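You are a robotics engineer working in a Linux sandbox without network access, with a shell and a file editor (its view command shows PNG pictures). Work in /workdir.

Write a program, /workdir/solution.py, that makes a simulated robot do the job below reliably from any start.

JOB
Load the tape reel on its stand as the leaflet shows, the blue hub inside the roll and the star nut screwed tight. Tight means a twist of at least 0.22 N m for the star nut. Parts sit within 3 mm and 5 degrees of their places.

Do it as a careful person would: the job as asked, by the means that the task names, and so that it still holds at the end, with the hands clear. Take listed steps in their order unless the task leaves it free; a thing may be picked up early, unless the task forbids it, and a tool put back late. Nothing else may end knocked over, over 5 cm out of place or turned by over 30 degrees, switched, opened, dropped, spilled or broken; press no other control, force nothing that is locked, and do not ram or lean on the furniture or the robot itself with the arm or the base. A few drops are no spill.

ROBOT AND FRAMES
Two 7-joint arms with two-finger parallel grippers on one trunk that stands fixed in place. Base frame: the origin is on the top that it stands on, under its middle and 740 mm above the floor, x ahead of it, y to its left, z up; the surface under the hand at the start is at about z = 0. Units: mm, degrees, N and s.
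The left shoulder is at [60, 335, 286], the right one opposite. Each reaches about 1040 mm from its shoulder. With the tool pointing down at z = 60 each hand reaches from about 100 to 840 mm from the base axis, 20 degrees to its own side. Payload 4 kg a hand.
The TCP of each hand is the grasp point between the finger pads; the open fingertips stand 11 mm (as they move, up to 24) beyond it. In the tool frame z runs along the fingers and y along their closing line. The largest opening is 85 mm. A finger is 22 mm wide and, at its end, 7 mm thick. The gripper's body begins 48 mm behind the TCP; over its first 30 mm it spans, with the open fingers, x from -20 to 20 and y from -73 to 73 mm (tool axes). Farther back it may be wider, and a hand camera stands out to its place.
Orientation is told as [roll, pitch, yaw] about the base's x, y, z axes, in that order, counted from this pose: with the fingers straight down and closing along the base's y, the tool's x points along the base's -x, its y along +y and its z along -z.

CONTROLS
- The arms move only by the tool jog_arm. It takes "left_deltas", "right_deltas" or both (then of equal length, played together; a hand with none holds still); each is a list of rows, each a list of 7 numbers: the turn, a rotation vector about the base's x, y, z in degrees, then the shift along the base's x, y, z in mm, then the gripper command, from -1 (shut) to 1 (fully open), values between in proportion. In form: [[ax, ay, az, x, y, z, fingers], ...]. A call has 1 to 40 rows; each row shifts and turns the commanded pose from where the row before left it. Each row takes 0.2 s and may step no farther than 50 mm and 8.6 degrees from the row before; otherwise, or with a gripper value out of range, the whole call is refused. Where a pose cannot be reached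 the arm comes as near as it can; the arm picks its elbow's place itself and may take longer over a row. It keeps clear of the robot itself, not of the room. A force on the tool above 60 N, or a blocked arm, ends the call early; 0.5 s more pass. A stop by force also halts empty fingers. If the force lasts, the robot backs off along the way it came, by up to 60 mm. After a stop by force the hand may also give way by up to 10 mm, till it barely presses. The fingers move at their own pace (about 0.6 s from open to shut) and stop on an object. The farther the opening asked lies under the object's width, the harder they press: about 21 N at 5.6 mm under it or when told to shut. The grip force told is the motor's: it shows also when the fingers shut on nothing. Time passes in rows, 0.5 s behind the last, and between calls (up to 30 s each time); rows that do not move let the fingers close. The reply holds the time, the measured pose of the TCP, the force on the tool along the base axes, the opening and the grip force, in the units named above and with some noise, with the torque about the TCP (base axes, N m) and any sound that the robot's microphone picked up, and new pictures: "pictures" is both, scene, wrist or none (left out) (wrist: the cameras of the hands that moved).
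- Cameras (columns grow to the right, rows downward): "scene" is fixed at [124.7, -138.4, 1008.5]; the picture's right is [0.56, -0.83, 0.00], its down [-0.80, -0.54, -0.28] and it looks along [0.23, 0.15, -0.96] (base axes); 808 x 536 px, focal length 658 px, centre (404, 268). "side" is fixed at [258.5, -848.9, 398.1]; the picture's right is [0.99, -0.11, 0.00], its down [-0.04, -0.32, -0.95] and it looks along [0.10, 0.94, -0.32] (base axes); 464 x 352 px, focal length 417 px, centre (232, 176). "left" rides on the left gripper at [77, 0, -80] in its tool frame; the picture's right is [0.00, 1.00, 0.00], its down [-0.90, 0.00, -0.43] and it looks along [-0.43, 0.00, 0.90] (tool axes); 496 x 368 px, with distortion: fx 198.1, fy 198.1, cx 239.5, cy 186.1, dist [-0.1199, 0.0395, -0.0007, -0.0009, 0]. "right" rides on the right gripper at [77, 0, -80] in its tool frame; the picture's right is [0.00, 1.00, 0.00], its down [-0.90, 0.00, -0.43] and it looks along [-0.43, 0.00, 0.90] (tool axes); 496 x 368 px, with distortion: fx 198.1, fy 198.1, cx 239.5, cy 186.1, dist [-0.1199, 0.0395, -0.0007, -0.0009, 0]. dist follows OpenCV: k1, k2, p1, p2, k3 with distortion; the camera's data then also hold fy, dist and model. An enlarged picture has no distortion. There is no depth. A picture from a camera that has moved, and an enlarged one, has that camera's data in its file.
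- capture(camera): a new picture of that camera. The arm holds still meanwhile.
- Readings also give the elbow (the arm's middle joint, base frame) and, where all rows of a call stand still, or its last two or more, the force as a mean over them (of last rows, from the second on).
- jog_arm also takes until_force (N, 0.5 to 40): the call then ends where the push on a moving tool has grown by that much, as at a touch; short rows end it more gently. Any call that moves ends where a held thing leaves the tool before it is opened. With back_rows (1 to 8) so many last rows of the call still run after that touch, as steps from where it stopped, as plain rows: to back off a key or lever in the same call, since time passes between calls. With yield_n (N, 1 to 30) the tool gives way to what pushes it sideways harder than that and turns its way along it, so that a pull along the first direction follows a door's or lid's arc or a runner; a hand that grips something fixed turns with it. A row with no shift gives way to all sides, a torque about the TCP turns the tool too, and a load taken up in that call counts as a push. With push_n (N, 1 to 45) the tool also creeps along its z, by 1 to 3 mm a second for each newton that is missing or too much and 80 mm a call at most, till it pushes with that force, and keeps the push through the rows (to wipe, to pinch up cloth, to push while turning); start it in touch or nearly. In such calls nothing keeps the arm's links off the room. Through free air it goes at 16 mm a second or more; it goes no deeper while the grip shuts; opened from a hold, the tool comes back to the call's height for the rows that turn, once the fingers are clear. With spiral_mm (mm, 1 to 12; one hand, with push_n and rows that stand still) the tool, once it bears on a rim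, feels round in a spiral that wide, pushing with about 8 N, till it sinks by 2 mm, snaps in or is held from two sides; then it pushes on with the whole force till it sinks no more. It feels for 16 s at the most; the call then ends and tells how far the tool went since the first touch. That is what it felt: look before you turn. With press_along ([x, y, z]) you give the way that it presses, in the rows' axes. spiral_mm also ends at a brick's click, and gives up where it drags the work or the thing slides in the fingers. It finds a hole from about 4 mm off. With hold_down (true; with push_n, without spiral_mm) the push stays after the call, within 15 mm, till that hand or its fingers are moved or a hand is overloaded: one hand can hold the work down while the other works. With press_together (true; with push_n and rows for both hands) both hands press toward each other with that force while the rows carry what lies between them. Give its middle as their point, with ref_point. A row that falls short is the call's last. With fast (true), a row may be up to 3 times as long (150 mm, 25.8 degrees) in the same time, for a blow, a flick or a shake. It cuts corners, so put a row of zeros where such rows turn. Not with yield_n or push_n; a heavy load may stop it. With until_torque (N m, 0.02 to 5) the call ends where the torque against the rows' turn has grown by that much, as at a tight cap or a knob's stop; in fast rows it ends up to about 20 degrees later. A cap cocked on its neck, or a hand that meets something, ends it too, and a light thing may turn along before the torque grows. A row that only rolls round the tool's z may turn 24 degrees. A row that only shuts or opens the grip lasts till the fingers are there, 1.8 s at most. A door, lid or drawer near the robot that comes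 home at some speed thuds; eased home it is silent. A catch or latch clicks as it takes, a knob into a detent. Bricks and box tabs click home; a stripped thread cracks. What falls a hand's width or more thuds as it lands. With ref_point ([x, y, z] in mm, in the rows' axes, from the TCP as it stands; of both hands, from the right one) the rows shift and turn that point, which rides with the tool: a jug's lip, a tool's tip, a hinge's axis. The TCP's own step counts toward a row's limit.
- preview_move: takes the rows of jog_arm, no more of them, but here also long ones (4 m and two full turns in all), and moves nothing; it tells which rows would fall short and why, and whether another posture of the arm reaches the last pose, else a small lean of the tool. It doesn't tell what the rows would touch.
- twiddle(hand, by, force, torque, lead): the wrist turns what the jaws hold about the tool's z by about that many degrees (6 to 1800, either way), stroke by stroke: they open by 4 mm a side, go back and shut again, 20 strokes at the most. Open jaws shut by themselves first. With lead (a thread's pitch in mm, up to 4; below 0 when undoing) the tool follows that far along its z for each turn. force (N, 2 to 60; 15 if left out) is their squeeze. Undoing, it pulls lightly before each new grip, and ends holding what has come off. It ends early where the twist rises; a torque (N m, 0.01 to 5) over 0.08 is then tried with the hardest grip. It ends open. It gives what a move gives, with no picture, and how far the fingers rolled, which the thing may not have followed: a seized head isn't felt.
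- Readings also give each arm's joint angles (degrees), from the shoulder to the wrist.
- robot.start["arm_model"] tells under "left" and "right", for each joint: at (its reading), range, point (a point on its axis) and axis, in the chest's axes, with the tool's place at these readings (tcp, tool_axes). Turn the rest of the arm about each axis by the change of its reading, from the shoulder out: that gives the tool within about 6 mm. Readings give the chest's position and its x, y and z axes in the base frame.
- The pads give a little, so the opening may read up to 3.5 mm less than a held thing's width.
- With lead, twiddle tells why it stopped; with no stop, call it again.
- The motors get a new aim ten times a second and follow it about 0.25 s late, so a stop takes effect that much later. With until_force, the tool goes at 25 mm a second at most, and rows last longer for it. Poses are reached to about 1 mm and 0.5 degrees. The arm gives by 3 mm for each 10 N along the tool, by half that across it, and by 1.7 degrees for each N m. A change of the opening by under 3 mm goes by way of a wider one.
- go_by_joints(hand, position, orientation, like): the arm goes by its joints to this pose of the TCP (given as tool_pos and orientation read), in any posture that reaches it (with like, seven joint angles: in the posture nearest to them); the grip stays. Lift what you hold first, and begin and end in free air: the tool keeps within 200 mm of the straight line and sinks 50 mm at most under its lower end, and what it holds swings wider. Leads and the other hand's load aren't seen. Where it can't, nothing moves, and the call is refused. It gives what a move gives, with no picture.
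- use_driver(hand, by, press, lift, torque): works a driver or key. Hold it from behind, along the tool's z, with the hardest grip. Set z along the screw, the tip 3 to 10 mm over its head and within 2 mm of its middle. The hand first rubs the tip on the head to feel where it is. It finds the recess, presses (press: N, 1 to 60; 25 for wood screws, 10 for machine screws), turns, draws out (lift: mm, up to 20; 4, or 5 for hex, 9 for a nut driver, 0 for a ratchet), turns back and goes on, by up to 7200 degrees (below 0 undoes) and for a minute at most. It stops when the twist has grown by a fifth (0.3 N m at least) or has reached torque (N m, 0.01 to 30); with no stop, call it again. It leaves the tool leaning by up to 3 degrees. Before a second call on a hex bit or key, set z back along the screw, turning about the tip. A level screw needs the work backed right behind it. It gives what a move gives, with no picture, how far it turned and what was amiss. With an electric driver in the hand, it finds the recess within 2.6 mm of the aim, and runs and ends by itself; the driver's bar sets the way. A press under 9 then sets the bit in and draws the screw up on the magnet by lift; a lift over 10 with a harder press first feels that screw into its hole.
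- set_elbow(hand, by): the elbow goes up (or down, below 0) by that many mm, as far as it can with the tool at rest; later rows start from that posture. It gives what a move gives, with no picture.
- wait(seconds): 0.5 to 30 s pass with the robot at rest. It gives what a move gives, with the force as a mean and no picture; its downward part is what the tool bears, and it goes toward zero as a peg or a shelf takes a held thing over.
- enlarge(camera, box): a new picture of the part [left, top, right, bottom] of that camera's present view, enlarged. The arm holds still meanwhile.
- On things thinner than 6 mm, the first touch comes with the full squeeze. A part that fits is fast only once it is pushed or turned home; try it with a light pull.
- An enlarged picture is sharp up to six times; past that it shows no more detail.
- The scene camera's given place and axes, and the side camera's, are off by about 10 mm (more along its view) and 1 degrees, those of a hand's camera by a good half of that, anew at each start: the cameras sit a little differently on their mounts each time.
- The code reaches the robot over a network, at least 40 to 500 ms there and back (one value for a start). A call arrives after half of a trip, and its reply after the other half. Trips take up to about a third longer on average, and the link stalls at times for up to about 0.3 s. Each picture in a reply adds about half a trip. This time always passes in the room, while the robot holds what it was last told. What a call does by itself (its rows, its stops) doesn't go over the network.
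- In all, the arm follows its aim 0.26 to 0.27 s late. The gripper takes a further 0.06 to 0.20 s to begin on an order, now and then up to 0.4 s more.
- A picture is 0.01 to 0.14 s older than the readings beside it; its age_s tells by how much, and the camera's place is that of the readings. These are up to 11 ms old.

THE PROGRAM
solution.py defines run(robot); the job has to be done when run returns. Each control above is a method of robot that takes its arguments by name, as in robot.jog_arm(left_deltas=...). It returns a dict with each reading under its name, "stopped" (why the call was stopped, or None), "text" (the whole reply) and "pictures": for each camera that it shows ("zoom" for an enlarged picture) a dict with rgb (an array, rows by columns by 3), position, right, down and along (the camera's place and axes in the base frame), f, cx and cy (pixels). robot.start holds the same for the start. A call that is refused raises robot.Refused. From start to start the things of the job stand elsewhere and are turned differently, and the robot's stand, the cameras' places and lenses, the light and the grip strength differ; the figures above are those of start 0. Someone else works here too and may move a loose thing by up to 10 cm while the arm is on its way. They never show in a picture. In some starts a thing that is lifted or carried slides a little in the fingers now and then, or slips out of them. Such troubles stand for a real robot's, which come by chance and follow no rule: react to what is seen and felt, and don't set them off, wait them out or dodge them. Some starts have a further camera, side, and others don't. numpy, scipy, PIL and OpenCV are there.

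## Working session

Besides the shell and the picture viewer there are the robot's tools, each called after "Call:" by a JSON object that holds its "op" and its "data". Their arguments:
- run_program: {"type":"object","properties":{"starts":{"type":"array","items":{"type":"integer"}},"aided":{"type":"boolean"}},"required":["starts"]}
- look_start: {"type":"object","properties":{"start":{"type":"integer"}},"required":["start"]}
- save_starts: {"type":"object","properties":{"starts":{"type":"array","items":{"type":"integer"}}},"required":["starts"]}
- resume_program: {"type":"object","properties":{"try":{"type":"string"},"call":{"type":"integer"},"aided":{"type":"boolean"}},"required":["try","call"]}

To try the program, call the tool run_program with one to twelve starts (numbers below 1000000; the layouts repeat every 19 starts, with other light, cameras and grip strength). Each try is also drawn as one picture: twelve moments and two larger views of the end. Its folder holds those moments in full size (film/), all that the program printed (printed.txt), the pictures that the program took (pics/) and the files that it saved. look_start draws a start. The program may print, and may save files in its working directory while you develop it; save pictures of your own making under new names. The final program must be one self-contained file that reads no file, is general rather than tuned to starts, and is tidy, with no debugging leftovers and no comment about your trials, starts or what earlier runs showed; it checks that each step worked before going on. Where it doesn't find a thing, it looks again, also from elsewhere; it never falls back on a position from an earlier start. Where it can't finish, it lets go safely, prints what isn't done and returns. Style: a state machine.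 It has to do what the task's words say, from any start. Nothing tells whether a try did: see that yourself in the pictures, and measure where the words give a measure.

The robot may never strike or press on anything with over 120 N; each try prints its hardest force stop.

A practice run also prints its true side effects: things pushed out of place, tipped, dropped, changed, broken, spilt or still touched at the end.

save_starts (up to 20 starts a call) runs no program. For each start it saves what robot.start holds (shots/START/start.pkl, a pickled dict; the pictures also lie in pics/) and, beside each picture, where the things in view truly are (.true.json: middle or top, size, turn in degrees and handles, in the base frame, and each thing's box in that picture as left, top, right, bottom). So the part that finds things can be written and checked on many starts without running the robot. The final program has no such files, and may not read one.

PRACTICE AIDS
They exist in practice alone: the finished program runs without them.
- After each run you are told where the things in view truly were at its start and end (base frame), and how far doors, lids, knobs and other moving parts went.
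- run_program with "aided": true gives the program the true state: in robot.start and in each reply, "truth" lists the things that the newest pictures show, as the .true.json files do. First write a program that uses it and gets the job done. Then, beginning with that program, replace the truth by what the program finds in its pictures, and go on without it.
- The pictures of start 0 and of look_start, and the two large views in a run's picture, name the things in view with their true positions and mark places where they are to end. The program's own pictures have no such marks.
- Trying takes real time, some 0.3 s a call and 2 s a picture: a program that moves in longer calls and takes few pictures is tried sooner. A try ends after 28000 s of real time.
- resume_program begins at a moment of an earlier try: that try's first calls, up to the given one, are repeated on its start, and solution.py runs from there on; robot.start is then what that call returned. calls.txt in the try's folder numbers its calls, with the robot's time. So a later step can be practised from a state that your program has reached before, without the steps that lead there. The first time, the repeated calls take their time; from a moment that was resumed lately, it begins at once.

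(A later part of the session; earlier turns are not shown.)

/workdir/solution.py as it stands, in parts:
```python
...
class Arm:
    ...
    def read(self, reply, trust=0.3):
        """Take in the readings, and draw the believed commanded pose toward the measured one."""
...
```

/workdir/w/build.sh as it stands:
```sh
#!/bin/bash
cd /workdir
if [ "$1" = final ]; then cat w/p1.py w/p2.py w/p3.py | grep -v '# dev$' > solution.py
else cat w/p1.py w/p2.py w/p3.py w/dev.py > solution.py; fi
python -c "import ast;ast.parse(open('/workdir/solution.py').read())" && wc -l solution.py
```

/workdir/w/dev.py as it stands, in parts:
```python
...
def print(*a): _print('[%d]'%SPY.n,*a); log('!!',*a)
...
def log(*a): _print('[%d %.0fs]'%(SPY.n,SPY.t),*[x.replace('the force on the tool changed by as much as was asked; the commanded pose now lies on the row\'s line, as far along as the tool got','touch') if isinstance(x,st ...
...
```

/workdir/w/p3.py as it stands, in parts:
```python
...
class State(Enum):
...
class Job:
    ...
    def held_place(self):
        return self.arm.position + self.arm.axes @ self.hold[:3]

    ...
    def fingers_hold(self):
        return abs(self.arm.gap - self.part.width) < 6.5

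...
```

```bash
cd /workdir && sed -n 980,1476p solution.py
```

```text
    def clear_of_other_hand(self, arm, places):
        return apart(places, self.parking(self.other(arm))) > 265

    def approach_opening(self):
        return min(self.part.width + (-17 if self.part is ROLL else 17), OPEN)

    def grip_place(self, pose, yaw, lean):
        """The TCP for gripping the present part; fingers that lean against it meet it near their lower corner."""
        lean -= slopes(pose, yaw)[0]
        axes, tips = hand_axes(yaw, lean), fingertips(self.part.width)
        along = 0.0 if self.part is ROLL else np.interp(lean, (-48, -25, 25, 48), (-11, -8, 8, 11))
        corner = axes @ (11 * np.sign(lean), 0, -tips)
        return pose[:3] + turn((*pose[3:5], 0)) @ at(-axes @ (along, 0, -tips), self.part.tip - corner[2])

    def look_at_part(self, place, margin=14.0):
        """A close picture of the present part, whose underside is at or near place."""
        middle = place[:3] + (0, 0, self.part.height / 2)
        return self.arm.look_closely(middle, self.part.radius + margin, self.table.stack())

    def locate_again(self, pose, least):
        """The present part's pose from where the hand is now, or None if it no longer lies near pose."""
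        view = self.look_at_part(pose)
        if in_sight(view, self.part, pose) < 0.4:
            return pose
        pose, share = locate(view, self.part, pose)
        return pose if share > least else None

    def close_on(self, pose, yaw, lean):
        """From just over the present part, bring the fingers down round it and grip."""
        part, arm, place = self.part, self.arm, self.grip_place(pose, yaw, lean)
        arm.move(at(place, arm.aim[2]), yaw, lean)
        if arm.move(place + (0, 0, 3), step=4, feel=4) or arm.settle(place, 0.8, 0.8, step=1.5, feel=4):
            if arm.position[2] > place[2] + 1:
                raise Trouble(f"the fingers met something at the {part.name}")
        arm.grip(part.width if part is ROLL else SHUT)
        if not self.fingers_hold():
            raise Trouble(f"the fingers didn't get the {part.name}")

    # ---- the held part

    def note_hold(self, pose):
        arm = self.arm
        tilt = slopes(pose, arm.yaw)[0] - arm.lean
        self.hold = np.r_[(pose[:3] - arm.position) @ arm.axes, 0, tilt, pose[5] - arm.yaw]

    def held_place(self):
        return self.arm.position + self.arm.axes @ self.hold[:3]

    def tcp_for(self, xy, z, yaw=None):
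        """The TCP that puts the held part, level, at a place."""
        return at(xy, z) - hand_axes(self.arm.yaw if yaw is None else yaw, -self.hold[4]) @ self.hold[:3]

    def bring(self, xy, z, yaw=None, **options):
        touched = self.arm.move(self.tcp_for(xy, z, yaw), yaw, -self.hold[4], **options)
        if not self.fingers_hold():
            raise Trouble(f"the {self.part.name} is no longer between the fingers")
        return touched

    def fingers_hold(self):
        return abs(self.arm.gap - self.part.width) < 6.5

    def hand_from_part(self):
        """Points of the hand, with the fingers opened again, told from the held part when that is level."""
        opening = max(self.approach_opening(), self.part.width)
        return (hand_points(opening) - self.hold[:3]) @ hand_axes(self.arm.yaw, -self.hold[4]).T

    def measure_hold(self, guided=False):
        """See how the part lies in the fingers now: it may have slid, or also turned unless it is guided."""
        part, view = self.part, self.look_at_part(self.held_place(), 16).from_hand()
        slides = np.arange(-14, 11, 1.0)
        hold, share = match_outline(view, part, self.hold, (0, 0, slides, 0, 0, 0), (0, 1, 5, 0, 0, 0))
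        if not guided:
            changes = (np.arange(-14, 15, 2), 0, slides[::3], 0, np.arange(-30, 31, 6), 0)
            turned = match_outline(view, part, self.hold, changes, (8, 1, 6, 1, 15, 5 * (part in STARS)))
            if turned[1] > share + 0.15:
                hold, share = turned
        if share < 0.55 and not guided:
            raise Trouble(f"the {part.name} isn't seen in the fingers")
        if share >= 0.55 and norm((hold - self.hold)[:5]) > HOLD_NOISE:
            self.hold = hold

    def lift_off(self):
        """Take the held part gently from the stand, if it is on, at or partly under what is there."""
        part, arm, here = self.part, self.arm, self.held_place()
        overlap = self.table.stack_radius() + part.radius + 8 - apart(here, arm.spindle)
        if overlap <= 0 or here[2] > CARRY_OVER - 2:
            return
        if GREY in self.table.loaded and here[2] + part.radius * np.sin(np.radians(abs(arm.lean + self.hold[4]))) < 25:
            arm.to_height(arm.aim[2] + 4, step=2, feel=5)
            arm.move(arm.aim + at(overlap * unit(azimuth(here[:2] - arm.spindle)), 0), step=5, feel=5)
        elif arm.to_height(arm.aim[2] + CARRY_OVER - here[2], step=4, feel=15) and self.fingers_hold():
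            self.let_go()
            raise Trouble(f"the {part.name} sticks on the stand", State.VERIFY)

    def carry_low(self, xy):
        """Take the held part to a place, no higher than the things on the way ask for."""
        here = self.held_place()
        z = max(self.table.height_over(self.part, here, xy, self.hand_from_part()), here[2])
        if abs(self.arm.lean + self.hold[4]) > 2:
            self.arm.to_height(self.arm.aim[2] + z - here[2])
        self.bring(here, z)
        self.bring(xy, z)

    def spots_in_reach(self, room):
        """Free spots to which the arm can take the held part without passing out of its reach."""
        arm, spots = self.arm, self.table.free_spots(self.part, room)
        within = arm.reaches(ways(self.held_place(), spots), arm.yaw, -self.hold[4])
        return spots[within[-1] & np.all(within[1:] >= within[:-1], 0) & self.clear_of_other_hand(arm, spots)]

    def nearest_spots(self, room, near, far):
        """The spots in reach that lie between two distances from the shoulder, the easiest to get to first."""
        spots = self.spots_in_reach(room)
        spots = spots[(apart(spots, self.arm.shoulder) > near) & (apart(spots, self.arm.shoulder) < far)]
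        return spots[np.argsort(self.table.way_costs(self.part, self.held_place(), spots))]

    def tipping_place(self):
        """A spot and a yaw at which the hand has room to lean far to either side of the arm."""
        arm, spots = self.arm, self.nearest_spots(30, 340, 600)
        for spot in spots[spots[:, 0] > 90]:
            for yaw in arm.heading(spot) + np.array([90, 270, 70, 110, 250, 290]):
                lane = at(spot, 0) + TIPPING_LANE @ hand_axes(yaw).T
                if all(arm.reaches(spot, yaw, lean) for lean in TIPPING) and self.table.crowding(lane, self.part) < 5:
                    return spot, yaw
        self.cramped = arm
        raise Trouble(f"the {arm.side} arm has no room to turn the {self.part.name} over")

    def lower_to(self, xy, z, feel=3.0):
        """Lower the held part, at last slowly, till it bears on something: its height then, or None."""
        touched = self.held_place()[2] > z + 6 and self.bring(xy, z + 4, step=4, feel=feel + 1.5)
        return self.held_place()[2] if touched or self.bring(xy, z - 5, step=0.8, feel=feel) else None

    def let_go(self):
        if self.hold is not None:
            self.table.places[self.part] = self.held_place()[:2]
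        self.hold = None
        self.arm.grip(self.approach_opening())
        if self.arm.to_height(self.arm.aim[2] + 25, step=5, feel=8):
            raise Trouble("the fingers caught on something")
        self.arm.to_height(max(LOOK_Z, self.arm.aim[2]))
        self.arm.grip(OPEN)

    def first_stroke_yaw(self):
        return self.arm.heading(self.arm.spindle) + 180 + STROKE / 2

    def start_thread(self):
        """Turn the nut on without letting go of it, and tell by a light pull whether the thread took."""
        arm, start = self.arm, self.arm.yaw
        arm.jog([[0, 0, -STROKE / 15, 0, 0, 0]] * 15, trust=1.0, push_n=4, until_torque=0.25)
        if arm.stopped:
            arm.move(arm.aim, start + 10)
            return False
        height = arm.position[2]
        arm.to_height(arm.aim[2] + 6, step=0.5, feel=8)
        return arm.position[2] < height + 1.5 and self.fingers_hold()

    # ---- states

    def survey(self):
        """Find the stand, set both hand cameras right by its screws, and chart the table."""
        def stand_in(view):
            stand = find_stand(view, (450, 50), 330)
            return stand if stand[3] > 0.68 else None

        table = self.table
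        if table.stand is None:
            table.stand = stand_in(View(self.robot.start["pictures"]["scene"]))
        views = self.overview()
        seen = stand_in(views[0])
        for view in views:
            table.stand = stand_in(view) if table.stand is None else table.stand
        if table.stand is None:
            raise Trouble("the stand isn't seen")
        for arm, view in zip(self.arms[::-1], views[:0:-1]):
            if arm.spindle is None:
                self.use(arm)
                self.calibrate_camera()
            view.remount(arm.mount)
        if seen is not None:
            self.scene_shift = self.scene_shift + at(table.stand[:2] - seen[:2], 0)
            views[0].position = views[0].given[0] + self.scene_shift
        table.chart(views[0])
        for view in views:
            table.note(view, table.stand, 520, drift=140 if view is views[0] else 0)
        return State.FIND

    def overview(self):
        """Park both hands and take the pictures of the fixed camera and of each hand."""
        for arm in sorted(self.arms, key=lambda arm: arm is not self.arm):
            self.park(arm)
        scene = View(self.robot.capture(camera="scene")["pictures"]["scene"])
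        scene.position = scene.position + self.scene_shift
        for arm in self.arms:
            scene.blank(arm.limbs(), 62)
        return [scene] + [arm.look() for arm in self.arms]

    def calibrate_camera(self):
        """Look at the stand's screws from several sides, and make the camera and the readings agree."""
        arm, stand = self.arm, self.table.stand
        middle = stand[2] + 90 * round((arm.heading(stand) + 180 - stand[2]) / 90)
        views, gaps = [], []
        for z, swing in ((250, -90), (LOOK_Z, -90), (75, -90), (75, 0), (75, 90)):
            arm.move(at(stand, z), middle + swing, 0.0)
            views.append(arm.look_closely(at(stand, SOCKET_Z), 85 if views else 125))
            gaps.extend(views[-1].tcp - arm.position)
            if len(views) == 1:
                stand = find_stand(views[0], stand, 60, stand[2] + np.arange(-6, 7, 3))
                if stand[3] < 0.6:
                    self.table.stand = self.arm = None
                    raise Trouble(f"the {arm.side} camera doesn't see the stand")
        arm.move(at(stand, LOOK_Z + 30), middle + 45)
        mount, fitted, misfit = calibrate(views, stand)
        if misfit > 0.4:
            raise Trouble(f"the {arm.side} camera doesn't make out the stand's screws")
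        effects = np.vstack([np.c_[np.eye(3), -view.hand[:, 0]] for view in views])
        *bias, arm.overhang = np.linalg.lstsq(effects, gaps, rcond=None)[0]
        arm.mount, arm.spindle, self.table.stand = mount, fitted[:2], fitted
        arm.bias, arm.aim, arm.position = arm.bias + bias, arm.aim + bias, arm.position + bias

    def lookouts(self):
        """Pictures of the whole table: from over the stand, from the parked hands and the fixed camera."""
        first = self.arm or self.arms[0]
        for arm in (first, self.other(first)):
            for swing in (0, -100, 100):
                self.use(arm)
                self.over_stand(TRAVEL_Z, arm.heading(self.table.stand) + 180 + swing)
                yield arm.look()
            if arm is first:
                yield from self.overview()

    def leads(self):
        """Places where the present part may lie, the likeliest first."""
        table, part, doubtful = self.table, self.part, []
        if part in table.places:
            yield table.places[part]
            table.places.pop(part, None)
        for view in self.lookouts():
            for score, xy in list(table.sightings(view, part, table.stand, 520))[:2]:
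                if score > 1.0:
                    yield xy
                else:
                    doubtful.append((score, xy))
        for _, xy in sorted(doubtful, key=lambda lead: -lead[0])[:4]:
            yield xy

    def guesses(self, lead):
        """Go over a lead, and tell poses that the present part may have there: flat on the table first."""
        part, table = self.part, self.table
        for _ in range(2):
            arm, yaw, lean = self.plan(level_pose(lead))
            self.use(arm)
            arm.move(at(lead, LOOK_Z + 45 * (apart(lead, table.stand) < 110)), yaw, lean)
            view = arm.look(table.stack())
            table.note(view, lead, 190)
            places = [xy for score, xy in table.sightings(view, part, lead, 150) if score > 1.0]
            if not places or apart(places[0], lead) < 35:
                break
            lead = places[0]
        yield from map(level_pose, places[:2])
        view = arm.look_closely(at(lead, 20), part.radius + 80, table.stack())
        yield from likeliest(view, part, table.resting_poses(part, lead, 84))

    def find(self):
        """Look for the next part until a close picture shows it, upright or overturned."""
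        table, part = self.table, ORDER[len(self.table.loaded)]
        if self.part in table.places:
            table.places[part] = table.places.pop(self.part)
        self.part = part
        for lead in self.leads():
            for guess in self.guesses(lead):
                view = self.look_at_part(guess, 0.15 * part.radius + 14)
                fits = [(shape, *locate(view, shape, guess)) for shape in (part, OVERTURNED.get(part)) if shape]
                shape, self.pose, share = max(fits, key=lambda fit: fit[2])
                if share > 0.75 and self.pose[2] > -4 and not table.is_taken(part, self.pose):
                    table.places.pop(part, None)
                    self.part, table.places[shape] = shape, self.pose[:2]
                    return State.GRASP
        self.setbacks += 3
        raise Trouble(f"the {part.name} isn't seen anywhere")

    def grasp(self):
        """Come down on the part, looking once more on the way, and grip it."""
        part = self.part
        arm, yaw, lean = self.plan(self.pose)
        self.use(arm)
        self.grips.append((arm, yaw))
        arm.opening = self.approach_opening()
        place = self.grip_place(self.pose, yaw, lean)
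        arm.move(at(place, max(LOOK_Z, place[2] + 50)), yaw, lean)
        arm.raise_elbow()
        arm.to_height(min(arm.aim[2], place[2] + 75))
        if arm.move(place + (0, 0, part.height - part.tip + 14), step=5, feel=5):
            raise Trouble(f"the hand met something over the {part.name}")
        pose = self.locate_again(self.pose, 0.65)
        if pose is None or (part is NUT and abs((pose[5] - self.pose[5] + 30) % 60 - 30) > 8):
            raise Trouble(f"the {part.name} is no longer where it was")
        self.close_on(pose, yaw, lean)
        pose = self.locate_again(pose, 0.55)
        if pose is None:
            raise Trouble(f"the {part.name} isn't seen in the fingers")
        self.note_hold(pose)
        if part in OVERTURNED.values():
            return State.TURN_OVER
        return State.SET_DOWN if is_tilted(pose) or abs(lean) > (0 if part is NUT else 12) else State.CARRY

    def set_down(self):
        """Put the held part on a free spot where an upright hand can grip it."""
        part, table = self.part, self.table
        self.setbacks += 1
        self.lift_off()
        spots = self.nearest_spots(max(15, 50 - part.radius), WRIST_RANGE[0] + 20, WRIST_RANGE[1] - 20)
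        hand = self.hand_from_part()
        spot = next((spot for spot in spots if table.crowding(at(spot, 0) + hand, part) < 5), None)
        if spot is None:
            raise Trouble(f"there is no free spot for the {part.name}")
        self.carry_low(spot)
        height = self.lower_to(spot, 0)
        if height is not None and height > 8:
            self.measure_hold()
            if self.held_place()[2] > 8:
                table.bare[apart(table.GRID, spot) < part.radius + 15] = False
                raise Trouble(f"the {part.name} met something on its way down")
        self.let_go()
        return State.FIND

    def turn_over(self):
        """Grip an overturned part anew at a slant, and tip it so far that it settles upright when let go."""
        part, arm = self.part, self.arm
        self.setbacks += 1
        self.lift_off()
        spot, yaw = self.tipping_place()
        self.carry_low(spot)
        self.bring(spot, self.held_place()[2], yaw)
        self.lower_to(spot, 0)
        pose, self.hold = level_pose(self.held_place()), None
        self.table.places[part] = pose[:2]
        arm.grip(self.approach_opening())
        arm.to_height(arm.aim[2] + 12)
        self.close_on(pose, yaw, TIPPING[0])
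        self.note_hold(pose)
        arm.to_height(arm.aim[2] + part.radius + 15)
        arm.move(arm.aim, yaw, TIPPING[1])
        arm.to_height(part.radius - 8, step=2, feel=3)
        self.hold = None
        arm.grip(OPEN)
        arm.move(arm.aim + 80 * arm.axes[:, 2], step=8)
        arm.move(at(arm.aim, LOOK_Z), yaw, 0.0)
        return State.FIND

    def carry(self):
        """Take the part toward the stand, round the other parts if it can, and bring it over the spindle."""
        part, arm, table = self.part, self.arm, self.table
        self.lift_off()
        here = self.held_place()
        if here[2] < SOCKET_Z:
            spots = np.vstack([here[:2], self.spots_in_reach(8)])
            spots = spots[apart(spots, here) + apart(spots, arm.spindle) < apart(here, arm.spindle) + 140]
            costs = table.way_costs(part, here, spots) + 1.5 * table.way_costs(part, arm.spindle, spots)
            spot = spots[costs.argmin()]
            if apart(spot, here) > 20:
                self.carry_low(spot)
        self.bring(self.held_place(), CARRY_OVER)
        self.bring(arm.spindle, CARRY_OVER, self.first_stroke_yaw() if part is NUT else arm.easy_yaw(arm.spindle, 90))
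        return State.THREAD

    def thread(self):
        """Get the part onto what guides it, by sight and by feel."""
        part, arm = self.part, self.arm
        yaw = arm.yaw
        for probe in PROBES:
            self.measure_hold()
            if part is NUT and (abs(self.hold[4]) > 4 or norm(self.hold[:2]) > 2.5):
                raise Trouble("the star nut has turned in the fingers")
            xy = arm.spindle + arm.axes[:2, :2] @ probe
            above = max(self.held_place()[2], part.entry + 4)
            if apart(self.held_place(), xy) > 3 or self.held_place()[2] < above or abs(arm.yaw - yaw) > 5:
                self.bring(self.held_place(), above)
                self.bring(xy, above, yaw)
            if above > part.entry + 12:
                self.bring(xy, part.entry + 8, step=5, feel=4)
            self.bring(xy, part.entry + 4, step=3, feel=4)
            if apart(self.held_place(), xy) > 0.7:
                arm.settle(self.tcp_for(xy, part.entry + 4), 0.7, 2.0, step=2, feel=4)
            touched = self.bring(xy, part.entry - 6, step=0.8, feel=3)
            if part is NUT:
                if touched and self.start_thread():
                    self.let_go()
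                    return State.VERIFY
            else:
                if touched and self.held_place()[2] > part.entry - 2.5:
                    arm.circle_down(self.tcp_for(xy, self.held_place()[2]), 1.3, 4.5, feel=7)
                    touched = self.bring(self.held_place(), part.entry - 6, step=0.8, feel=4)
                if not touched or self.held_place()[2] < part.entry - 2.5:
                    return State.SEAT
            arm.to_height(arm.aim[2] + max(part.entry + 5 - self.held_place()[2], 3), step=2, feel=15)
        raise Trouble(f"the {part.name} doesn't go onto the spindle")

    def seat(self):
        """Slide the part down, giving way to the spindle, and let go once it bears at the right height."""
        part, arm = self.part, self.arm
        xy = (arm.spindle + self.held_place()[:2]) / 2
        for attempt, feel in enumerate((3.5, 4, 5, 6, 7, 8, 10, 12)):
            arrived = arm.stopped and self.held_place()[2] < part.seat + 1
            bears = arrived or self.lower_to(xy, part.seat, feel) or arm.force[2] > 4
            if not bears or (attempt % 2 and self.held_place()[2] > part.seat + SEAT_TOLERANCE):
                self.measure_hold(guided=True)
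            here = self.held_place()
            if bears and here[2] < part.seat + SEAT_TOLERANCE:
                self.let_go()
                return State.VERIFY
            if not bears:
                continue
            if norm(arm.force[:2]) > 1.5 and attempt % 2 == 0:
                xy = here[:2] + 0.15 * arm.force[:2]
            else:
                arm.circle_down(self.tcp_for(here, here[2] + 1), 1.0, 4.5, feel=feel + 3)
                xy = self.held_place()[:2]
        raise Trouble(f"the {part.name} doesn't go down to its seat")

    def screw(self):
        """Run the nut down, stroke by stroke in the middle of the wrist's range, and try its twist."""
        arm = self.arm
        start = self.first_stroke_yaw()
        start += (self.pose[5] - start + 30) % 60 - 30
        place = self.grip_place(level_pose(arm.spindle, NUT.seat + 1), start, 0.0)
        arm.opening = self.approach_opening() + 4
        arm.move(place + (0, 0, 35), start, 0.0)
        if arm.settle(place, step=4, feel=5):
            raise Trouble("the fingers met something at the star nut")
        for _ in range(22):
            arm.raise_elbow()
            reply = self.robot.twiddle(hand=arm.side, by=STROKE, lead=THREAD_PITCH, torque=TIGHT, force=15)
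            arm.read(reply, trust=1.0)
            if arm.stopped:
                break
            arm.move(place, start)
        arm.grip(SHUT)
        if self.fingers_hold():
            arm.jog([[0, 0, -0.5, 0, 0, 0]] * 30, trust=1.0, until_torque=TIGHT - 0.05)
            self.tight = bool(arm.stopped) and self.fingers_hold()
        self.let_go()
        if not self.tight:
            raise Trouble("the star nut isn't tight", State.VERIFY)
        return State.VERIFY

    def verify(self):
        """See whether the part sits level, in the middle and at its height, and what to do if not."""
        part, arm = self.part, self.arm
        seat = level_pose(arm.spindle, part.seat)
        self.over_stand(part.seat + 115, arm.yaw)
        if part is not NUT or self.tight:
            view = self.look_at_part(seat)
            self.pose, share = locate(view, part, seat)
            seen = share > 0.7 and has_colour(view, part, self.pose).all()
            if seen and apart(self.pose, seat) < (HUB_CHAMFER if part is ROLL and len(self.grips) > 1 else 1.8):
                self.table.loaded.append(part)
                self.table.places.pop(part, None)
                self.setbacks, self.grips = 0, []
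                return State.FINISH if part is NUT else State.FIND
            if seen and part is ROLL:
                raise Trouble("the tape roll is off the middle", State.GRASP)
        self.tight = False
        self.over_stand(SPINDLE_TOP + 115, arm.yaw)
        view = self.look_at_part(at(seat, (part.seat + SPINDLE_TOP) / 2), 14 + (SPINDLE_TOP - part.seat) / 2)
        self.pose, share = locate_on_spindle(view, part, seat)
        if share < 0.7 or not has_colour(view, part, self.pose).all():
            raise Trouble(f"the {part.name} isn't on the spindle", State.FIND)
        if part is NUT:
            return State.SCREW
        raise Trouble(f"the {part.name} isn't down on its seat", State.GRASP)

    def recover(self):
        """After a trouble: set down what is still held, else free the hand; then start on the part anew."""
        if self.table.stand is None or any(arm.spindle is None for arm in self.arms):
            return State.SURVEY
        if self.arm is None:
            return State.FIND
        if self.hold is not None:
            if self.fingers_hold():
                return State.SET_DOWN
        at_spindle = apart(self.arm.position, self.arm.spindle) < 25 and self.arm.position[2] < LOOK_Z + 25
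        self.let_go()
        return State.VERIFY if at_spindle and self.part in ORDER else State.FIND

    def finish(self):
        """Leave nothing in the hands, and take them clear."""
        if self.arm:
            if self.hold is not None and self.fingers_hold():
                self.arm.to_height(self.arm.aim[2] - self.held_place()[2] - 3, step=3, feel=4)
            if len(self.table.loaded) < len(ORDER):
                self.let_go()
            self.park(self.arm)
        return State.DONE


def run(robot):
    Job(robot).run()
```

```bash
cd /workdir && grep -n -A6 "if self.hold is not None:" w/p3.py | sed -n 1,40p
```

```text
267:        if self.hold is not None:
268-            self.table.places[self.part] = self.held_place()[:2]
269-        self.hold = None
270-        self.arm.grip(self.approach_opening())
271-        if self.arm.to_height(self.arm.aim[2] + 25, step=5, feel=8):
272-            raise Trouble("the fingers caught on something")
273-        self.arm.to_height(max(LOOK_Z, self.arm.aim[2]))
--
637:        if self.hold is not None:
638-            if self.fingers_hold():
639-                return State.SET_DOWN
640-            log("LOST at", self.held_place(), self.arm.gap)  # dev
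641-        at_spindle = apart(self.arm.position, self.arm.spindle) < 25 and self.arm.position[2] < LOOK_Z + 25
642-        self.let_go()
643-        log("now", self.arm.look() and truth(self.part))  # dev
```

```bash
cd /workdir && python - <<'E'
p='w/p3.py'
s=open(p).read()
old='''        if self.hold is not None:
            if self.fingers_hold():
                return State.SET_DOWN
            log("LOST at", self.held_place(), self.arm.gap)  # dev
'''
new='''        if self.hold is not None and self.fingers_hold():
            return State.SET_DOWN
        if self.hold is not None: log("LOST at", self.held_place(), self.arm.gap)  # dev
'''
assert old in s
open(p,'w').write(s.replace(old,new))
E
bash w/build.sh final && awk 'length>120' solution.py | wc -l && grep -nE "[^.a-z]log\(\"|keep\(|nudge|truth|pickle|# dev" solution.py; grep -n -A12 "def recover" solution.py; cp solution.py w/final_033.py; md5sum solution.py
python - <<'E'
# unused names check
import ast,re
src=open('/workdir/solution.py').read()
t=ast.parse(src)
names=set()
for n in ast.walk(t):
    if isinstance(n,(ast.FunctionDef,ast.ClassDef)): names.add(n.name)
for n in t.body:
    if isinstance(n,ast.Assign):
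        for tg in n.targets:
            for x in ast.walk(tg):
                if isinstance(x,ast.Name): names.add(x.id)
for nm in sorted(names):
    if len(re.findall(r'\b'+nm+r'\b',src))<2: print('once:',nm)
E
```

```text
1475 solution.py
0
1451:    def recover(self):
1452-        """After a trouble: set down what is still held, else free the hand; then start on the part anew."""
1453-        if self.table.stand is None or any(arm.spindle is None for arm in self.arms):
1454-            return State.SURVEY
1455-        if self.arm is None:
1456-            return State.FIND
1457-        if self.hold is not None and self.fingers_hold():
1458-            return State.SET_DOWN
1459-        at_spindle = apart(self.arm.position, self.arm.spindle) < 25 and self.arm.position[2] < LOOK_Z + 25
1460-        self.let_go()
1461-        return State.VERIFY if at_spindle and self.part in ORDER else State.FIND
1462-
1463-    def finish(self):
f34e679e7287117533190f06b8f9d783  solution.py
once: carry
once: find
once: finish
once: grasp
once: recover
once: screw
once: set_down
once: survey
once: turn_over
once: verify
```

Call:
{"op": "run_program", "data": {"starts": [86,87,88,89,90,91,92,93,94,95,96,97], "aided": false}}

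```text
start 86: the program ran to its end; ended at 641 s after 277 calls; force stops 0; side effects: none; picture: runs/033_start86/film.png
truly, at the start (base frame, mm): cork brake ring middle [511.0, -98.0, 5.0], turned 98.0 degrees; grey flange middle [713.0, 148.0, 8.0], turned -120.0 degrees; fresh tape roll middle [695.0, -48.0, 10.0], turned 180.0 degrees; blue core hub middle [551.0, 127.0, 17.0], turned 129.0 degrees; white flange middle [241.0, -60.0, 8.0], turned 21.0 degrees; thrust collar middle [398.0, 127.0, 6.0], turned 141.0 degrees; star nut middle [392.0, -25.0, 11.0], turned -24.0 degrees; leaflet middle [500.0, -320.0, 133.0], turned -177.0 degrees
truly, at the end (base frame, mm): cork brake ring middle [540.0, 18.0, 35.0], turned 97.0 degrees; grey flange middle [540.0, 18.0, 48.0], turned -121.0 degrees; fresh tape roll middle [540.0, 18.0, 53.0], turned 179.0 degrees; blue core hub middle [540.0, 18.0, 60.0], turned 129.0 degrees; white flange middle [540.0, 18.0, 71.0], turned 20.0 degrees; thrust collar middle [540.0, 18.0, 85.0], turned 140.0 degrees; star nut middle [540.0, 18.0, 101.0], turned 5.0 degrees; leaflet middle [500.0, -320.0, 133.0], turned -177.0 degrees
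The reel is loaded and the star nut is tight.

start 87: the program ran to its end; ended at 832 s after 364 calls; force stops 0; side effects: none; picture: runs/033_start87/film.png
truly, at the start (base frame, mm): cork brake ring middle [173.0, 243.0, 5.0], turned 30.0 degrees; grey flange middle [316.0, 420.0, 8.0], turned -103.0 degrees; fresh tape roll middle [422.0, 250.0, 10.0], turned -90.0 degrees; blue core hub middle [221.0, -26.0, 17.0], turned -173.0 degrees; white flange middle [447.0, -217.0, 8.0], turned -132.0 degrees; thrust collar middle [234.0, 125.0, 6.0], turned -36.0 degrees; star nut middle [471.0, 106.0, 11.0], turned -116.0 degrees; leaflet middle [668.0, 119.0, 133.0], turned -86.0 degrees
truly, at the end (base frame, mm): cork brake ring middle [332.0, 90.0, 35.0], turned 30.0 degrees; grey flange middle [332.0, 90.0, 48.0], turned -103.0 degrees; fresh tape roll middle [332.0, 90.0, 53.0], turned -90.0 degrees; blue core hub middle [332.0, 90.0, 60.0], turned -168.0 degrees; white flange middle [333.0, 90.0, 71.0], turned -140.0 degrees; thrust collar middle [332.0, 90.0, 85.0], turned -35.0 degrees; star nut middle [332.0, 90.0, 101.0], turned -135.0 degrees
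carry: the left arm was stopped: stopped in row 7 (left hand): the held thing left the tool; the commanded pose is now the measured one
carry: the left arm was stopped: stopped in row 7 (left hand): the held thing left the tool; the commanded pose is now the measured one
carry: the right arm was stopped: stopped in row 8 (right hand): the held thing left the tool; the commanded pose is now the measured one
The reel is loaded and the star nut is tight.

start 88: the program ran to its end; ended at 719 s after 309 calls; force stops 0; side effects: none; picture: runs/033_start88/film.png
truly, at the start (base frame, mm): cork brake ring middle [440.0, -192.0, 5.0], turned -87.0 degrees; grey flange middle [211.0, -185.0, 8.0], turned -159.0 degrees; fresh tape roll middle [244.0, 66.0, 10.0], turned 13.0 degrees; blue core hub middle [702.0, -13.0, 17.0], turned 71.0 degrees; white flange middle [866.0, -69.0, 8.0], turned -130.0 degrees; thrust collar middle [599.0, -104.0, 6.0], turned -109.0 degrees; star nut middle [378.0, 95.0, 11.0], turned -157.0 degrees; leaflet middle [529.0, 281.0, 133.0], turned -3.0 degrees
truly, at the end (base frame, mm): cork brake ring middle [460.0, -18.0, 35.0], turned -87.0 degrees; grey flange middle [460.0, -18.0, 48.0], turned -159.0 degrees; fresh tape roll middle [460.0, -18.0, 53.0], turned 13.0 degrees; blue core hub middle [460.0, -18.0, 60.0], turned 72.0 degrees; white flange middle [461.0, -18.0, 71.0], turned -130.0 degrees; thrust collar middle [460.0, -18.0, 85.0], turned -109.0 degrees; star nut middle [460.0, -18.0, 101.0], turned -122.0 degrees; leaflet middle [529.0, 281.0, 133.0], turned -3.0 degrees
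The reel is loaded and the star nut is tight.

start 89: the program ran to its end; ended at 852 s after 332 calls; force stops 0; side effects: none; picture: runs/033_start89/film.png
truly, at the start (base frame, mm): cork brake ring middle [237.0, 26.0, 5.0], turned 84.0 degrees; grey flange middle [188.0, 293.0, 8.0], turned -89.0 degrees; fresh tape roll middle [408.0, 276.0, 10.0], turned 179.0 degrees; blue core hub middle [344.0, -51.0, 17.0], turned 88.0 degrees; white flange middle [300.0, -218.0, 8.0], turned -131.0 degrees; thrust collar middle [474.0, 90.0, 6.0], turned -161.0 degrees; star nut middle [191.0, 113.0, 11.0], turned -164.0 degrees; leaflet middle [643.0, 199.0, 133.0], turned -82.0 degrees
truly, at the end (base frame, mm): cork brake ring middle [332.0, 90.0, 35.0], turned 90.0 degrees; grey flange middle [332.0, 90.0, 48.0], turned -90.0 degrees; fresh tape roll middle [332.0, 90.0, 53.0], turned 178.0 degrees; blue core hub middle [332.0, 90.0, 60.0], turned 88.0 degrees; white flange middle [333.0, 90.0, 71.0], turned -131.0 degrees; thrust collar middle [332.0, 90.0, 85.0], turned -161.0 degrees; star nut middle [332.0, 90.0, 101.0], turned 172.0 degrees
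grasp: the cork ring is no longer where it was
The reel is loaded and the star nut is tight.

start 90: the program ran to its end; ended at 699 s after 300 calls; force stops 0; side effects: none; picture: runs/033_start90/film.png
truly, at the start (base frame, mm): cork brake ring middle [186.0, 198.0, 5.0], turned 155.0 degrees; grey flange middle [253.0, 439.0, 8.0], turned 0.0 degrees; fresh tape roll middle [451.0, 232.0, 10.0], turned 8.0 degrees; blue core hub middle [399.0, 95.0, 17.0], turned -131.0 degrees; white flange middle [370.0, -172.0, 8.0], turned 26.0 degrees; thrust collar middle [408.0, 425.0, 6.0], turned -138.0 degrees; star nut middle [143.0, 30.0, 11.0], turned 102.0 degrees; leaflet middle [648.0, 248.0, 133.0], turned -95.0 degrees
truly, at the end (base frame, mm): cork brake ring middle [332.0, 190.0, 35.0], turned 154.0 degrees; grey flange middle [332.0, 190.0, 48.0], turned -1.0 degrees; fresh tape roll middle [332.0, 190.0, 53.0], turned 8.0 degrees; blue core hub middle [332.0, 190.0, 60.0], turned -131.0 degrees; white flange middle [333.0, 190.0, 71.0], turned 26.0 degrees; thrust collar middle [332.0, 190.0, 85.0], turned -138.0 degrees; star nut middle [332.0, 190.0, 101.0], turned -169.0 degrees
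The reel is loaded and the star nut is tight.

start 91: the program ran to its end; ended at 705 s after 317 calls; force stops 0; side effects: none; picture: runs/033_start91/film.png
truly, at the start (base frame, mm): cork brake ring middle [450.0, -151.0, 5.0], turned -176.0 degrees; grey flange middle [190.0, -134.0, 8.0], turned 158.0 degrees; fresh tape roll middle [212.0, 83.0, 10.0], turned 128.0 degrees; blue core hub middle [614.0, -2.0, 17.0], turned -86.0 degrees; white flange middle [790.0, -65.0, 8.0], turned -72.0 degrees; thrust collar middle [408.0, 129.0, 6.0], turned 166.0 degrees; star nut middle [693.0, 140.0, 11.0], turned -142.0 degrees; leaflet middle [576.0, 305.0, 133.0], turned 6.0 degrees
truly, at the end (base frame, mm): cork brake ring middle [460.0, -18.0, 35.0], turned -177.0 degrees; grey flange middle [460.0, -18.0, 48.0], turned 159.0 degrees; fresh tape roll middle [460.0, -18.0, 53.0], turned 128.0 degrees; blue core hub middle [460.0, -18.0, 60.0], turned -86.0 degrees; white flange middle [460.0, -18.0, 71.0], turned -71.0 degrees; thrust collar middle [460.0, -18.0, 85.0], turned 166.0 degrees; star nut middle [460.0, -18.0, 101.0], turned -121.0 degrees; leaflet middle [576.0, 305.0, 133.0], turned 6.0 degrees
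The reel is loaded and the star nut is tight.

start 92: the program ran to its end; ended at 657 s after 285 calls; force stops 0; side effects: none; picture: runs/033_start92/film.png
truly, at the start (base frame, mm): cork brake ring middle [442.0, 119.0, 5.0], turned -22.0 degrees; grey flange middle [310.0, -177.0, 8.0], turned -15.0 degrees; fresh tape roll middle [316.0, 25.0, 10.0], turned -12.0 degrees; blue core hub middle [604.0, -35.0, 17.0], turned 61.0 degrees; white flange middle [763.0, 183.0, 8.0], turned -100.0 degrees; thrust collar middle [508.0, -101.0, 6.0], turned 176.0 degrees; star nut middle [705.0, -184.0, 11.0], turned -25.0 degrees; leaflet middle [423.0, 300.0, 133.0], turned 8.0 degrees
truly, at the end (base frame, mm): cork brake ring middle [460.0, -18.0, 35.0], turned -21.0 degrees; grey flange middle [460.0, -18.0, 48.0], turned -15.0 degrees; fresh tape roll middle [460.0, -18.0, 53.0], turned -12.0 degrees; blue core hub middle [460.0, -18.0, 60.0], turned 61.0 degrees; white flange middle [460.0, -19.0, 71.0], turned -100.0 degrees; thrust collar middle [460.0, -19.0, 85.0], turned 175.0 degrees; star nut middle [460.0, -18.0, 101.0], turned 17.0 degrees; leaflet middle [423.0, 300.0, 133.0], turned 8.0 degrees
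The reel is loaded and the star nut is tight.

start 93: the program ran to its end; ended at 745 s after 350 calls; force stops 0; side effects: none; picture: runs/033_start93/film.png
truly, at the start (base frame, mm): cork brake ring middle [318.0, -87.0, 5.0], turned 130.0 degrees; grey flange middle [139.0, -11.0, 8.0], turned -96.0 degrees; fresh tape roll middle [386.0, 86.0, 10.0], turned 167.0 degrees; blue core hub middle [503.0, -165.0, 17.0], turned 77.0 degrees; white flange middle [825.0, -6.0, 8.0], turned -17.0 degrees; thrust collar middle [604.0, -129.0, 6.0], turned 21.0 degrees; star nut middle [695.0, 50.0, 11.0], turned 23.0 degrees; leaflet middle [515.0, 308.0, 133.0], turned -2.0 degrees
truly, at the end (base frame, mm): cork brake ring middle [460.0, -18.0, 35.0], turned 130.0 degrees; grey flange middle [460.0, -18.0, 48.0], turned -96.0 degrees; fresh tape roll middle [460.0, -18.0, 53.0], turned 167.0 degrees; blue core hub middle [460.0, -18.0, 60.0], turned 75.0 degrees; white flange middle [460.0, -18.0, 71.0], turned -17.0 degrees; thrust collar middle [460.0, -18.0, 85.0], turned 26.0 degrees; star nut middle [460.0, -18.0, 101.0], turned 57.0 degrees; leaflet middle [515.0, 308.0, 133.0], turned -2.0 degrees
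grasp: the blue hub is no longer where it was
The reel is loaded and the star nut is tight.

start 94: the program ran to its end; ended at 811 s after 390 calls; force stops 0; side effects: none; picture: runs/033_start94/film.png
truly, at the start (base frame, mm): cork brake ring middle [567.0, 118.0, 5.0], turned 15.0 degrees; grey flange middle [887.0, 31.0, 8.0], turned 118.0 degrees; fresh tape roll middle [600.0, -91.0, 10.0], turned 178.0 degrees; blue core hub middle [696.0, 27.0, 17.0], turned 171.0 degrees; white flange middle [245.0, 64.0, 8.0], turned -38.0 degrees; thrust collar middle [320.0, -105.0, 6.0], turned 115.0 degrees; star nut middle [475.0, 197.0, 11.0], turned -25.0 degrees; leaflet middle [453.0, -281.0, 133.0], turned -179.0 degrees
truly, at the end (base frame, mm): cork brake ring middle [540.0, 18.0, 35.0], turned 6.0 degrees; grey flange middle [540.0, 18.0, 48.0], turned 116.0 degrees; fresh tape roll middle [540.0, 18.0, 53.0], turned 178.0 degrees; blue core hub middle [540.0, 18.0, 60.0], turned 171.0 degrees; white flange middle [539.0, 18.0, 71.0], turned -38.0 degrees; thrust collar middle [540.0, 18.0, 85.0], turned 117.0 degrees; star nut middle [540.0, 18.0, 101.0], turned -1.0 degrees; leaflet middle [453.0, -281.0, 133.0], turned -179.0 degrees
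set_down: the left arm was stopped: stopped in row 3 (left hand): the held thing left the tool; the commanded pose is now the measured one
set_down: the left arm was stopped: stopped in row 9 (left hand): the held thing left the tool; the commanded pose is now the measured one
carry: the thrust collar is no longer between the fingers
carry: the right arm was stopped: stopped in row 8 (right hand): the held thing left the tool; the commanded pose is now the measured one
The reel is loaded and the star nut is tight.

start 95: the program ran to its end; ended at 681 s after 301 calls; force stops 0; side effects: none; picture: runs/033_start95/film.png
truly, at the start (base frame, mm): cork brake ring middle [434.0, 265.0, 5.0], turned 2.0 degrees; grey flange middle [141.0, 116.0, 8.0], turned 73.0 degrees; fresh tape roll middle [445.0, 114.0, 10.0], turned 163.0 degrees; blue core hub middle [428.0, -29.0, 17.0], turned -91.0 degrees; white flange middle [331.0, -289.0, 8.0], turned -20.0 degrees; thrust collar middle [220.0, -46.0, 6.0], turned 100.0 degrees; star nut middle [485.0, -113.0, 11.0], turned -89.0 degrees; leaflet middle [658.0, -108.0, 133.0], turned -87.0 degrees
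truly, at the end (base frame, mm): cork brake ring middle [332.0, -110.0, 35.0], turned 6.0 degrees; grey flange middle [332.0, -110.0, 48.0], turned 66.0 degrees; fresh tape roll middle [332.0, -110.0, 53.0], turned 162.0 degrees; blue core hub middle [332.0, -110.0, 60.0], turned -90.0 degrees; white flange middle [332.0, -109.0, 71.0], turned -20.0 degrees; thrust collar middle [332.0, -110.0, 85.0], turned 100.0 degrees; star nut middle [332.0, -110.0, 101.0], turned 38.0 degrees
grasp: the star nut is no longer where it was
The reel is loaded and the star nut is tight.

start 96: the program ran to its end; ended at 691 s after 304 calls; force stops 0; side effects: none; picture: runs/033_start96/film.png
truly, at the start (base frame, mm): cork brake ring middle [305.0, 64.0, 5.0], turned 22.0 degrees; grey flange middle [462.0, 530.0, 8.0], turned -108.0 degrees; fresh tape roll middle [370.0, 345.0, 10.0], turned -114.0 degrees; blue core hub middle [209.0, 383.0, 17.0], turned -179.0 degrees; white flange middle [155.0, -130.0, 8.0], turned -103.0 degrees; thrust collar middle [399.0, 52.0, 6.0], turned 32.0 degrees; star nut middle [362.0, -36.0, 11.0], turned -64.0 degrees; leaflet middle [649.0, 178.0, 133.0], turned -87.0 degrees
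truly, at the end (base frame, mm): cork brake ring middle [332.0, 190.0, 35.0], turned 21.0 degrees; grey flange middle [332.0, 190.0, 48.0], turned -109.0 degrees; fresh tape roll middle [332.0, 190.0, 53.0], turned -114.0 degrees; blue core hub middle [332.0, 190.0, 60.0], turned -179.0 degrees; white flange middle [332.0, 189.0, 71.0], turned -101.0 degrees; thrust collar middle [332.0, 190.0, 85.0], turned 32.0 degrees; star nut middle [332.0, 190.0, 101.0], turned -21.0 degrees
The reel is loaded and the star nut is tight.

start 97: the program ran to its end; ended at 552 s after 255 calls; force stops 0; side effects: none; picture: runs/033_start97/film.png
truly, at the start (base frame, mm): cork brake ring middle [311.0, -79.0, 5.0], turned -166.0 degrees; grey flange middle [165.0, -100.0, 8.0], turned 161.0 degrees; fresh tape roll middle [234.0, 86.0, 10.0], turned 157.0 degrees; blue core hub middle [694.0, 107.0, 17.0], turned 117.0 degrees; white flange middle [813.0, -134.0, 8.0], turned 177.0 degrees; thrust collar middle [634.0, -31.0, 6.0], turned -51.0 degrees; star nut middle [410.0, 76.0, 11.0], turned 49.0 degrees; leaflet middle [455.0, 311.0, 133.0], turned 5.0 degrees
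truly, at the end (base frame, mm): cork brake ring middle [311.0, -79.0, 5.0], turned -166.0 degrees; grey flange middle [165.0, -100.0, 8.0], turned 161.0 degrees; fresh tape roll middle [234.0, 86.0, 10.0], turned 157.0 degrees; blue core hub middle [694.0, 107.0, 17.0], turned 117.0 degrees; white flange middle [813.0, -134.0, 8.0], turned 177.0 degrees; thrust collar middle [634.0, -31.0, 6.0], turned -51.0 degrees; star nut middle [410.0, 76.0, 11.0], turned 49.0 degrees; leaflet middle [455.0, 311.0, 133.0], turned 5.0 degrees
survey: the right camera doesn't make out the stand's screws
survey: the right camera doesn't make out the stand's screws
survey: the right camera doesn't make out the stand's screws
survey: the right camera doesn't make out the stand's screws
survey: the right camera doesn't make out the stand's screws
survey: the right camera doesn't make out the stand's screws
survey: the right camera doesn't make out the stand's screws
survey: the right camera doesn't make out the stand's screws
survey: the right camera doesn't make out the stand's screws
survey: the right camera doesn't make out the stand's screws
survey: the right camera doesn't make out the stand's screws
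survey: the right camera doesn't make out the stand's screws
survey: the right camera doesn't make out the stand's screws
Not done: cork ring, grey flange, tape roll, blue hub, white flange, thrust collar, star nut
```

```bash
cd /workdir && ls runs/033_start97 && ls runs/033_start97/pics | head -30 && head -40 runs/033_start97/calls.txt | cut -c1-200; cat w/dev.py
```

```text
calls.txt
film
film.png
pics
printed.txt
solution.py
000_left.json
000_left.png
000_right.json
000_right.png
000_scene.json
000_scene.png
000_side.json
000_side.png
007_scene.json
007_scene.png
008_left.json
008_left.png
009_right.json
009_right.png
013_zoom.json
013_zoom.png
016_zoom.json
016_zoom.png
018_zoom.json
018_zoom.png
021_zoom.json
021_zoom.png
023_zoom.json
023_zoom.png
031_scene.json
031_scene.png
032_left.json
032_left.png
033_right.json
033_right.png
1 3.0 s jog_arm
2 11.6 s go_by_joints
3 12.8 s jog_arm
4 21.0 s go_by_joints
5 21.2 s capture
6 21.9 s capture
7 22.3 s capture
8 28.1 s jog_arm
9 32.3 s jog_arm
10 32.6 s enlarge
11 35.1 s jog_arm
12 35.4 s enlarge
13 37.6 s jog_arm
14 37.8 s enlarge
15 42.0 s jog_arm
16 42.3 s enlarge
17 46.5 s jog_arm
18 46.7 s enlarge
19 49.7 s jog_arm
20 54.0 s jog_arm
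21 56.1 s set_elbow
22 58.1 s jog_arm
23 61.2 s go_by_joints
24 61.4 s capture
25 62.0 s capture
26 62.5 s capture
27 68.2 s jog_arm
28 72.4 s jog_arm
29 72.7 s enlarge
30 75.1 s jog_arm
31 75.4 s enlarge
32 77.5 s jog_arm
33 77.8 s enlarge
34 82.0 s jog_arm
35 82.2 s enlarge
36 86.4 s jog_arm
37 86.7 s enlarge
38 89.6 s jog_arm
39 94.3 s jog_arm
40 96.3 s set_elbow


import pickle
_print=print
def print(*a): _print('[%d]'%SPY.n,*a); log('!!',*a)
np.set_printoptions(precision=2,suppress=True,linewidth=220)
KEY={CORK:'cork',GREY:'grey',ROLL:'roll',HUB:'hub',WHITE:'white',COLLAR:'collar',NUT:'nut'}
SPY=None; KEPT=[]
class Spy:
    def __init__(s,r):
        global SPY; SPY=s; s.r=r; s.start=r.start; s.Refused=r.Refused; s.n=0; s.t=0; s.truth={}
    def __getattr__(s,name):
        f=getattr(s.r,name)
        def g(**k):
            s.n+=1; o=f(**k); s.t=o.get('time_s',s.t)
            for t in o.get('truth') or []: s.truth[t['name']]=t
            for key in o:
                if 'sound' in key or 'heard' in key:
                    if o[key]: log('   sound',o[key])
            return o
        return g
LOG=open('log.txt','w')
def log(*a): _print('[%d %.0fs]'%(SPY.n,SPY.t),*[x.replace('the force on the tool changed by as much as was asked; the commanded pose now lies on the row\'s line, as far along as the tool got','touch') if isinstance(x,str) else x for x in a],file=LOG,flush=True)
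def truth(p):
    return [(t['centre'],t['yaw'],t.get('tilt')) for n,t in SPY.truth.items() if p.name.split()[{'cork ring':0,'grey flange':0,'white flange':0}.get(p.name,1)] in n]
def keep(tag,part,view,pose,hand=False,table=None):
    a=[a for a in JOB.arms if a is JOB.arm][0]
    KEPT.append(dict(tag=tag,part=part.name,over=part not in ORDER,n=SPY.n,pic=view.picture,gap=view.gap,pose=np.array(pose),hand=hand,
        mount=a.mount,posts=view.posts,truth=truth(part),table=table and (table.stand,[q.name for q in table.loaded],{q.name:x for q,x in table.places.items()})))
def keep_chart(t):
    im=np.dstack([t.bare*255,np.clip(128+t.to_tall,0,255),(t.to_tall<0)*255]).astype(np.uint8)[::-1,::-1]
    cv2.imwrite('chart.png',cv2.resize(im,None,fx=2,fy=2))
def dump():
    pickle.dump(KEPT,open('kept.pkl','wb'))

_init=Job.__init__
def _i(s,r):
    global JOB; JOB=s; _init(s,r)
Job.__init__=_i

_run=run
def run(robot):
    try: _run(robot)
    finally: dump()

def nudge(): return np.zeros(2)
```

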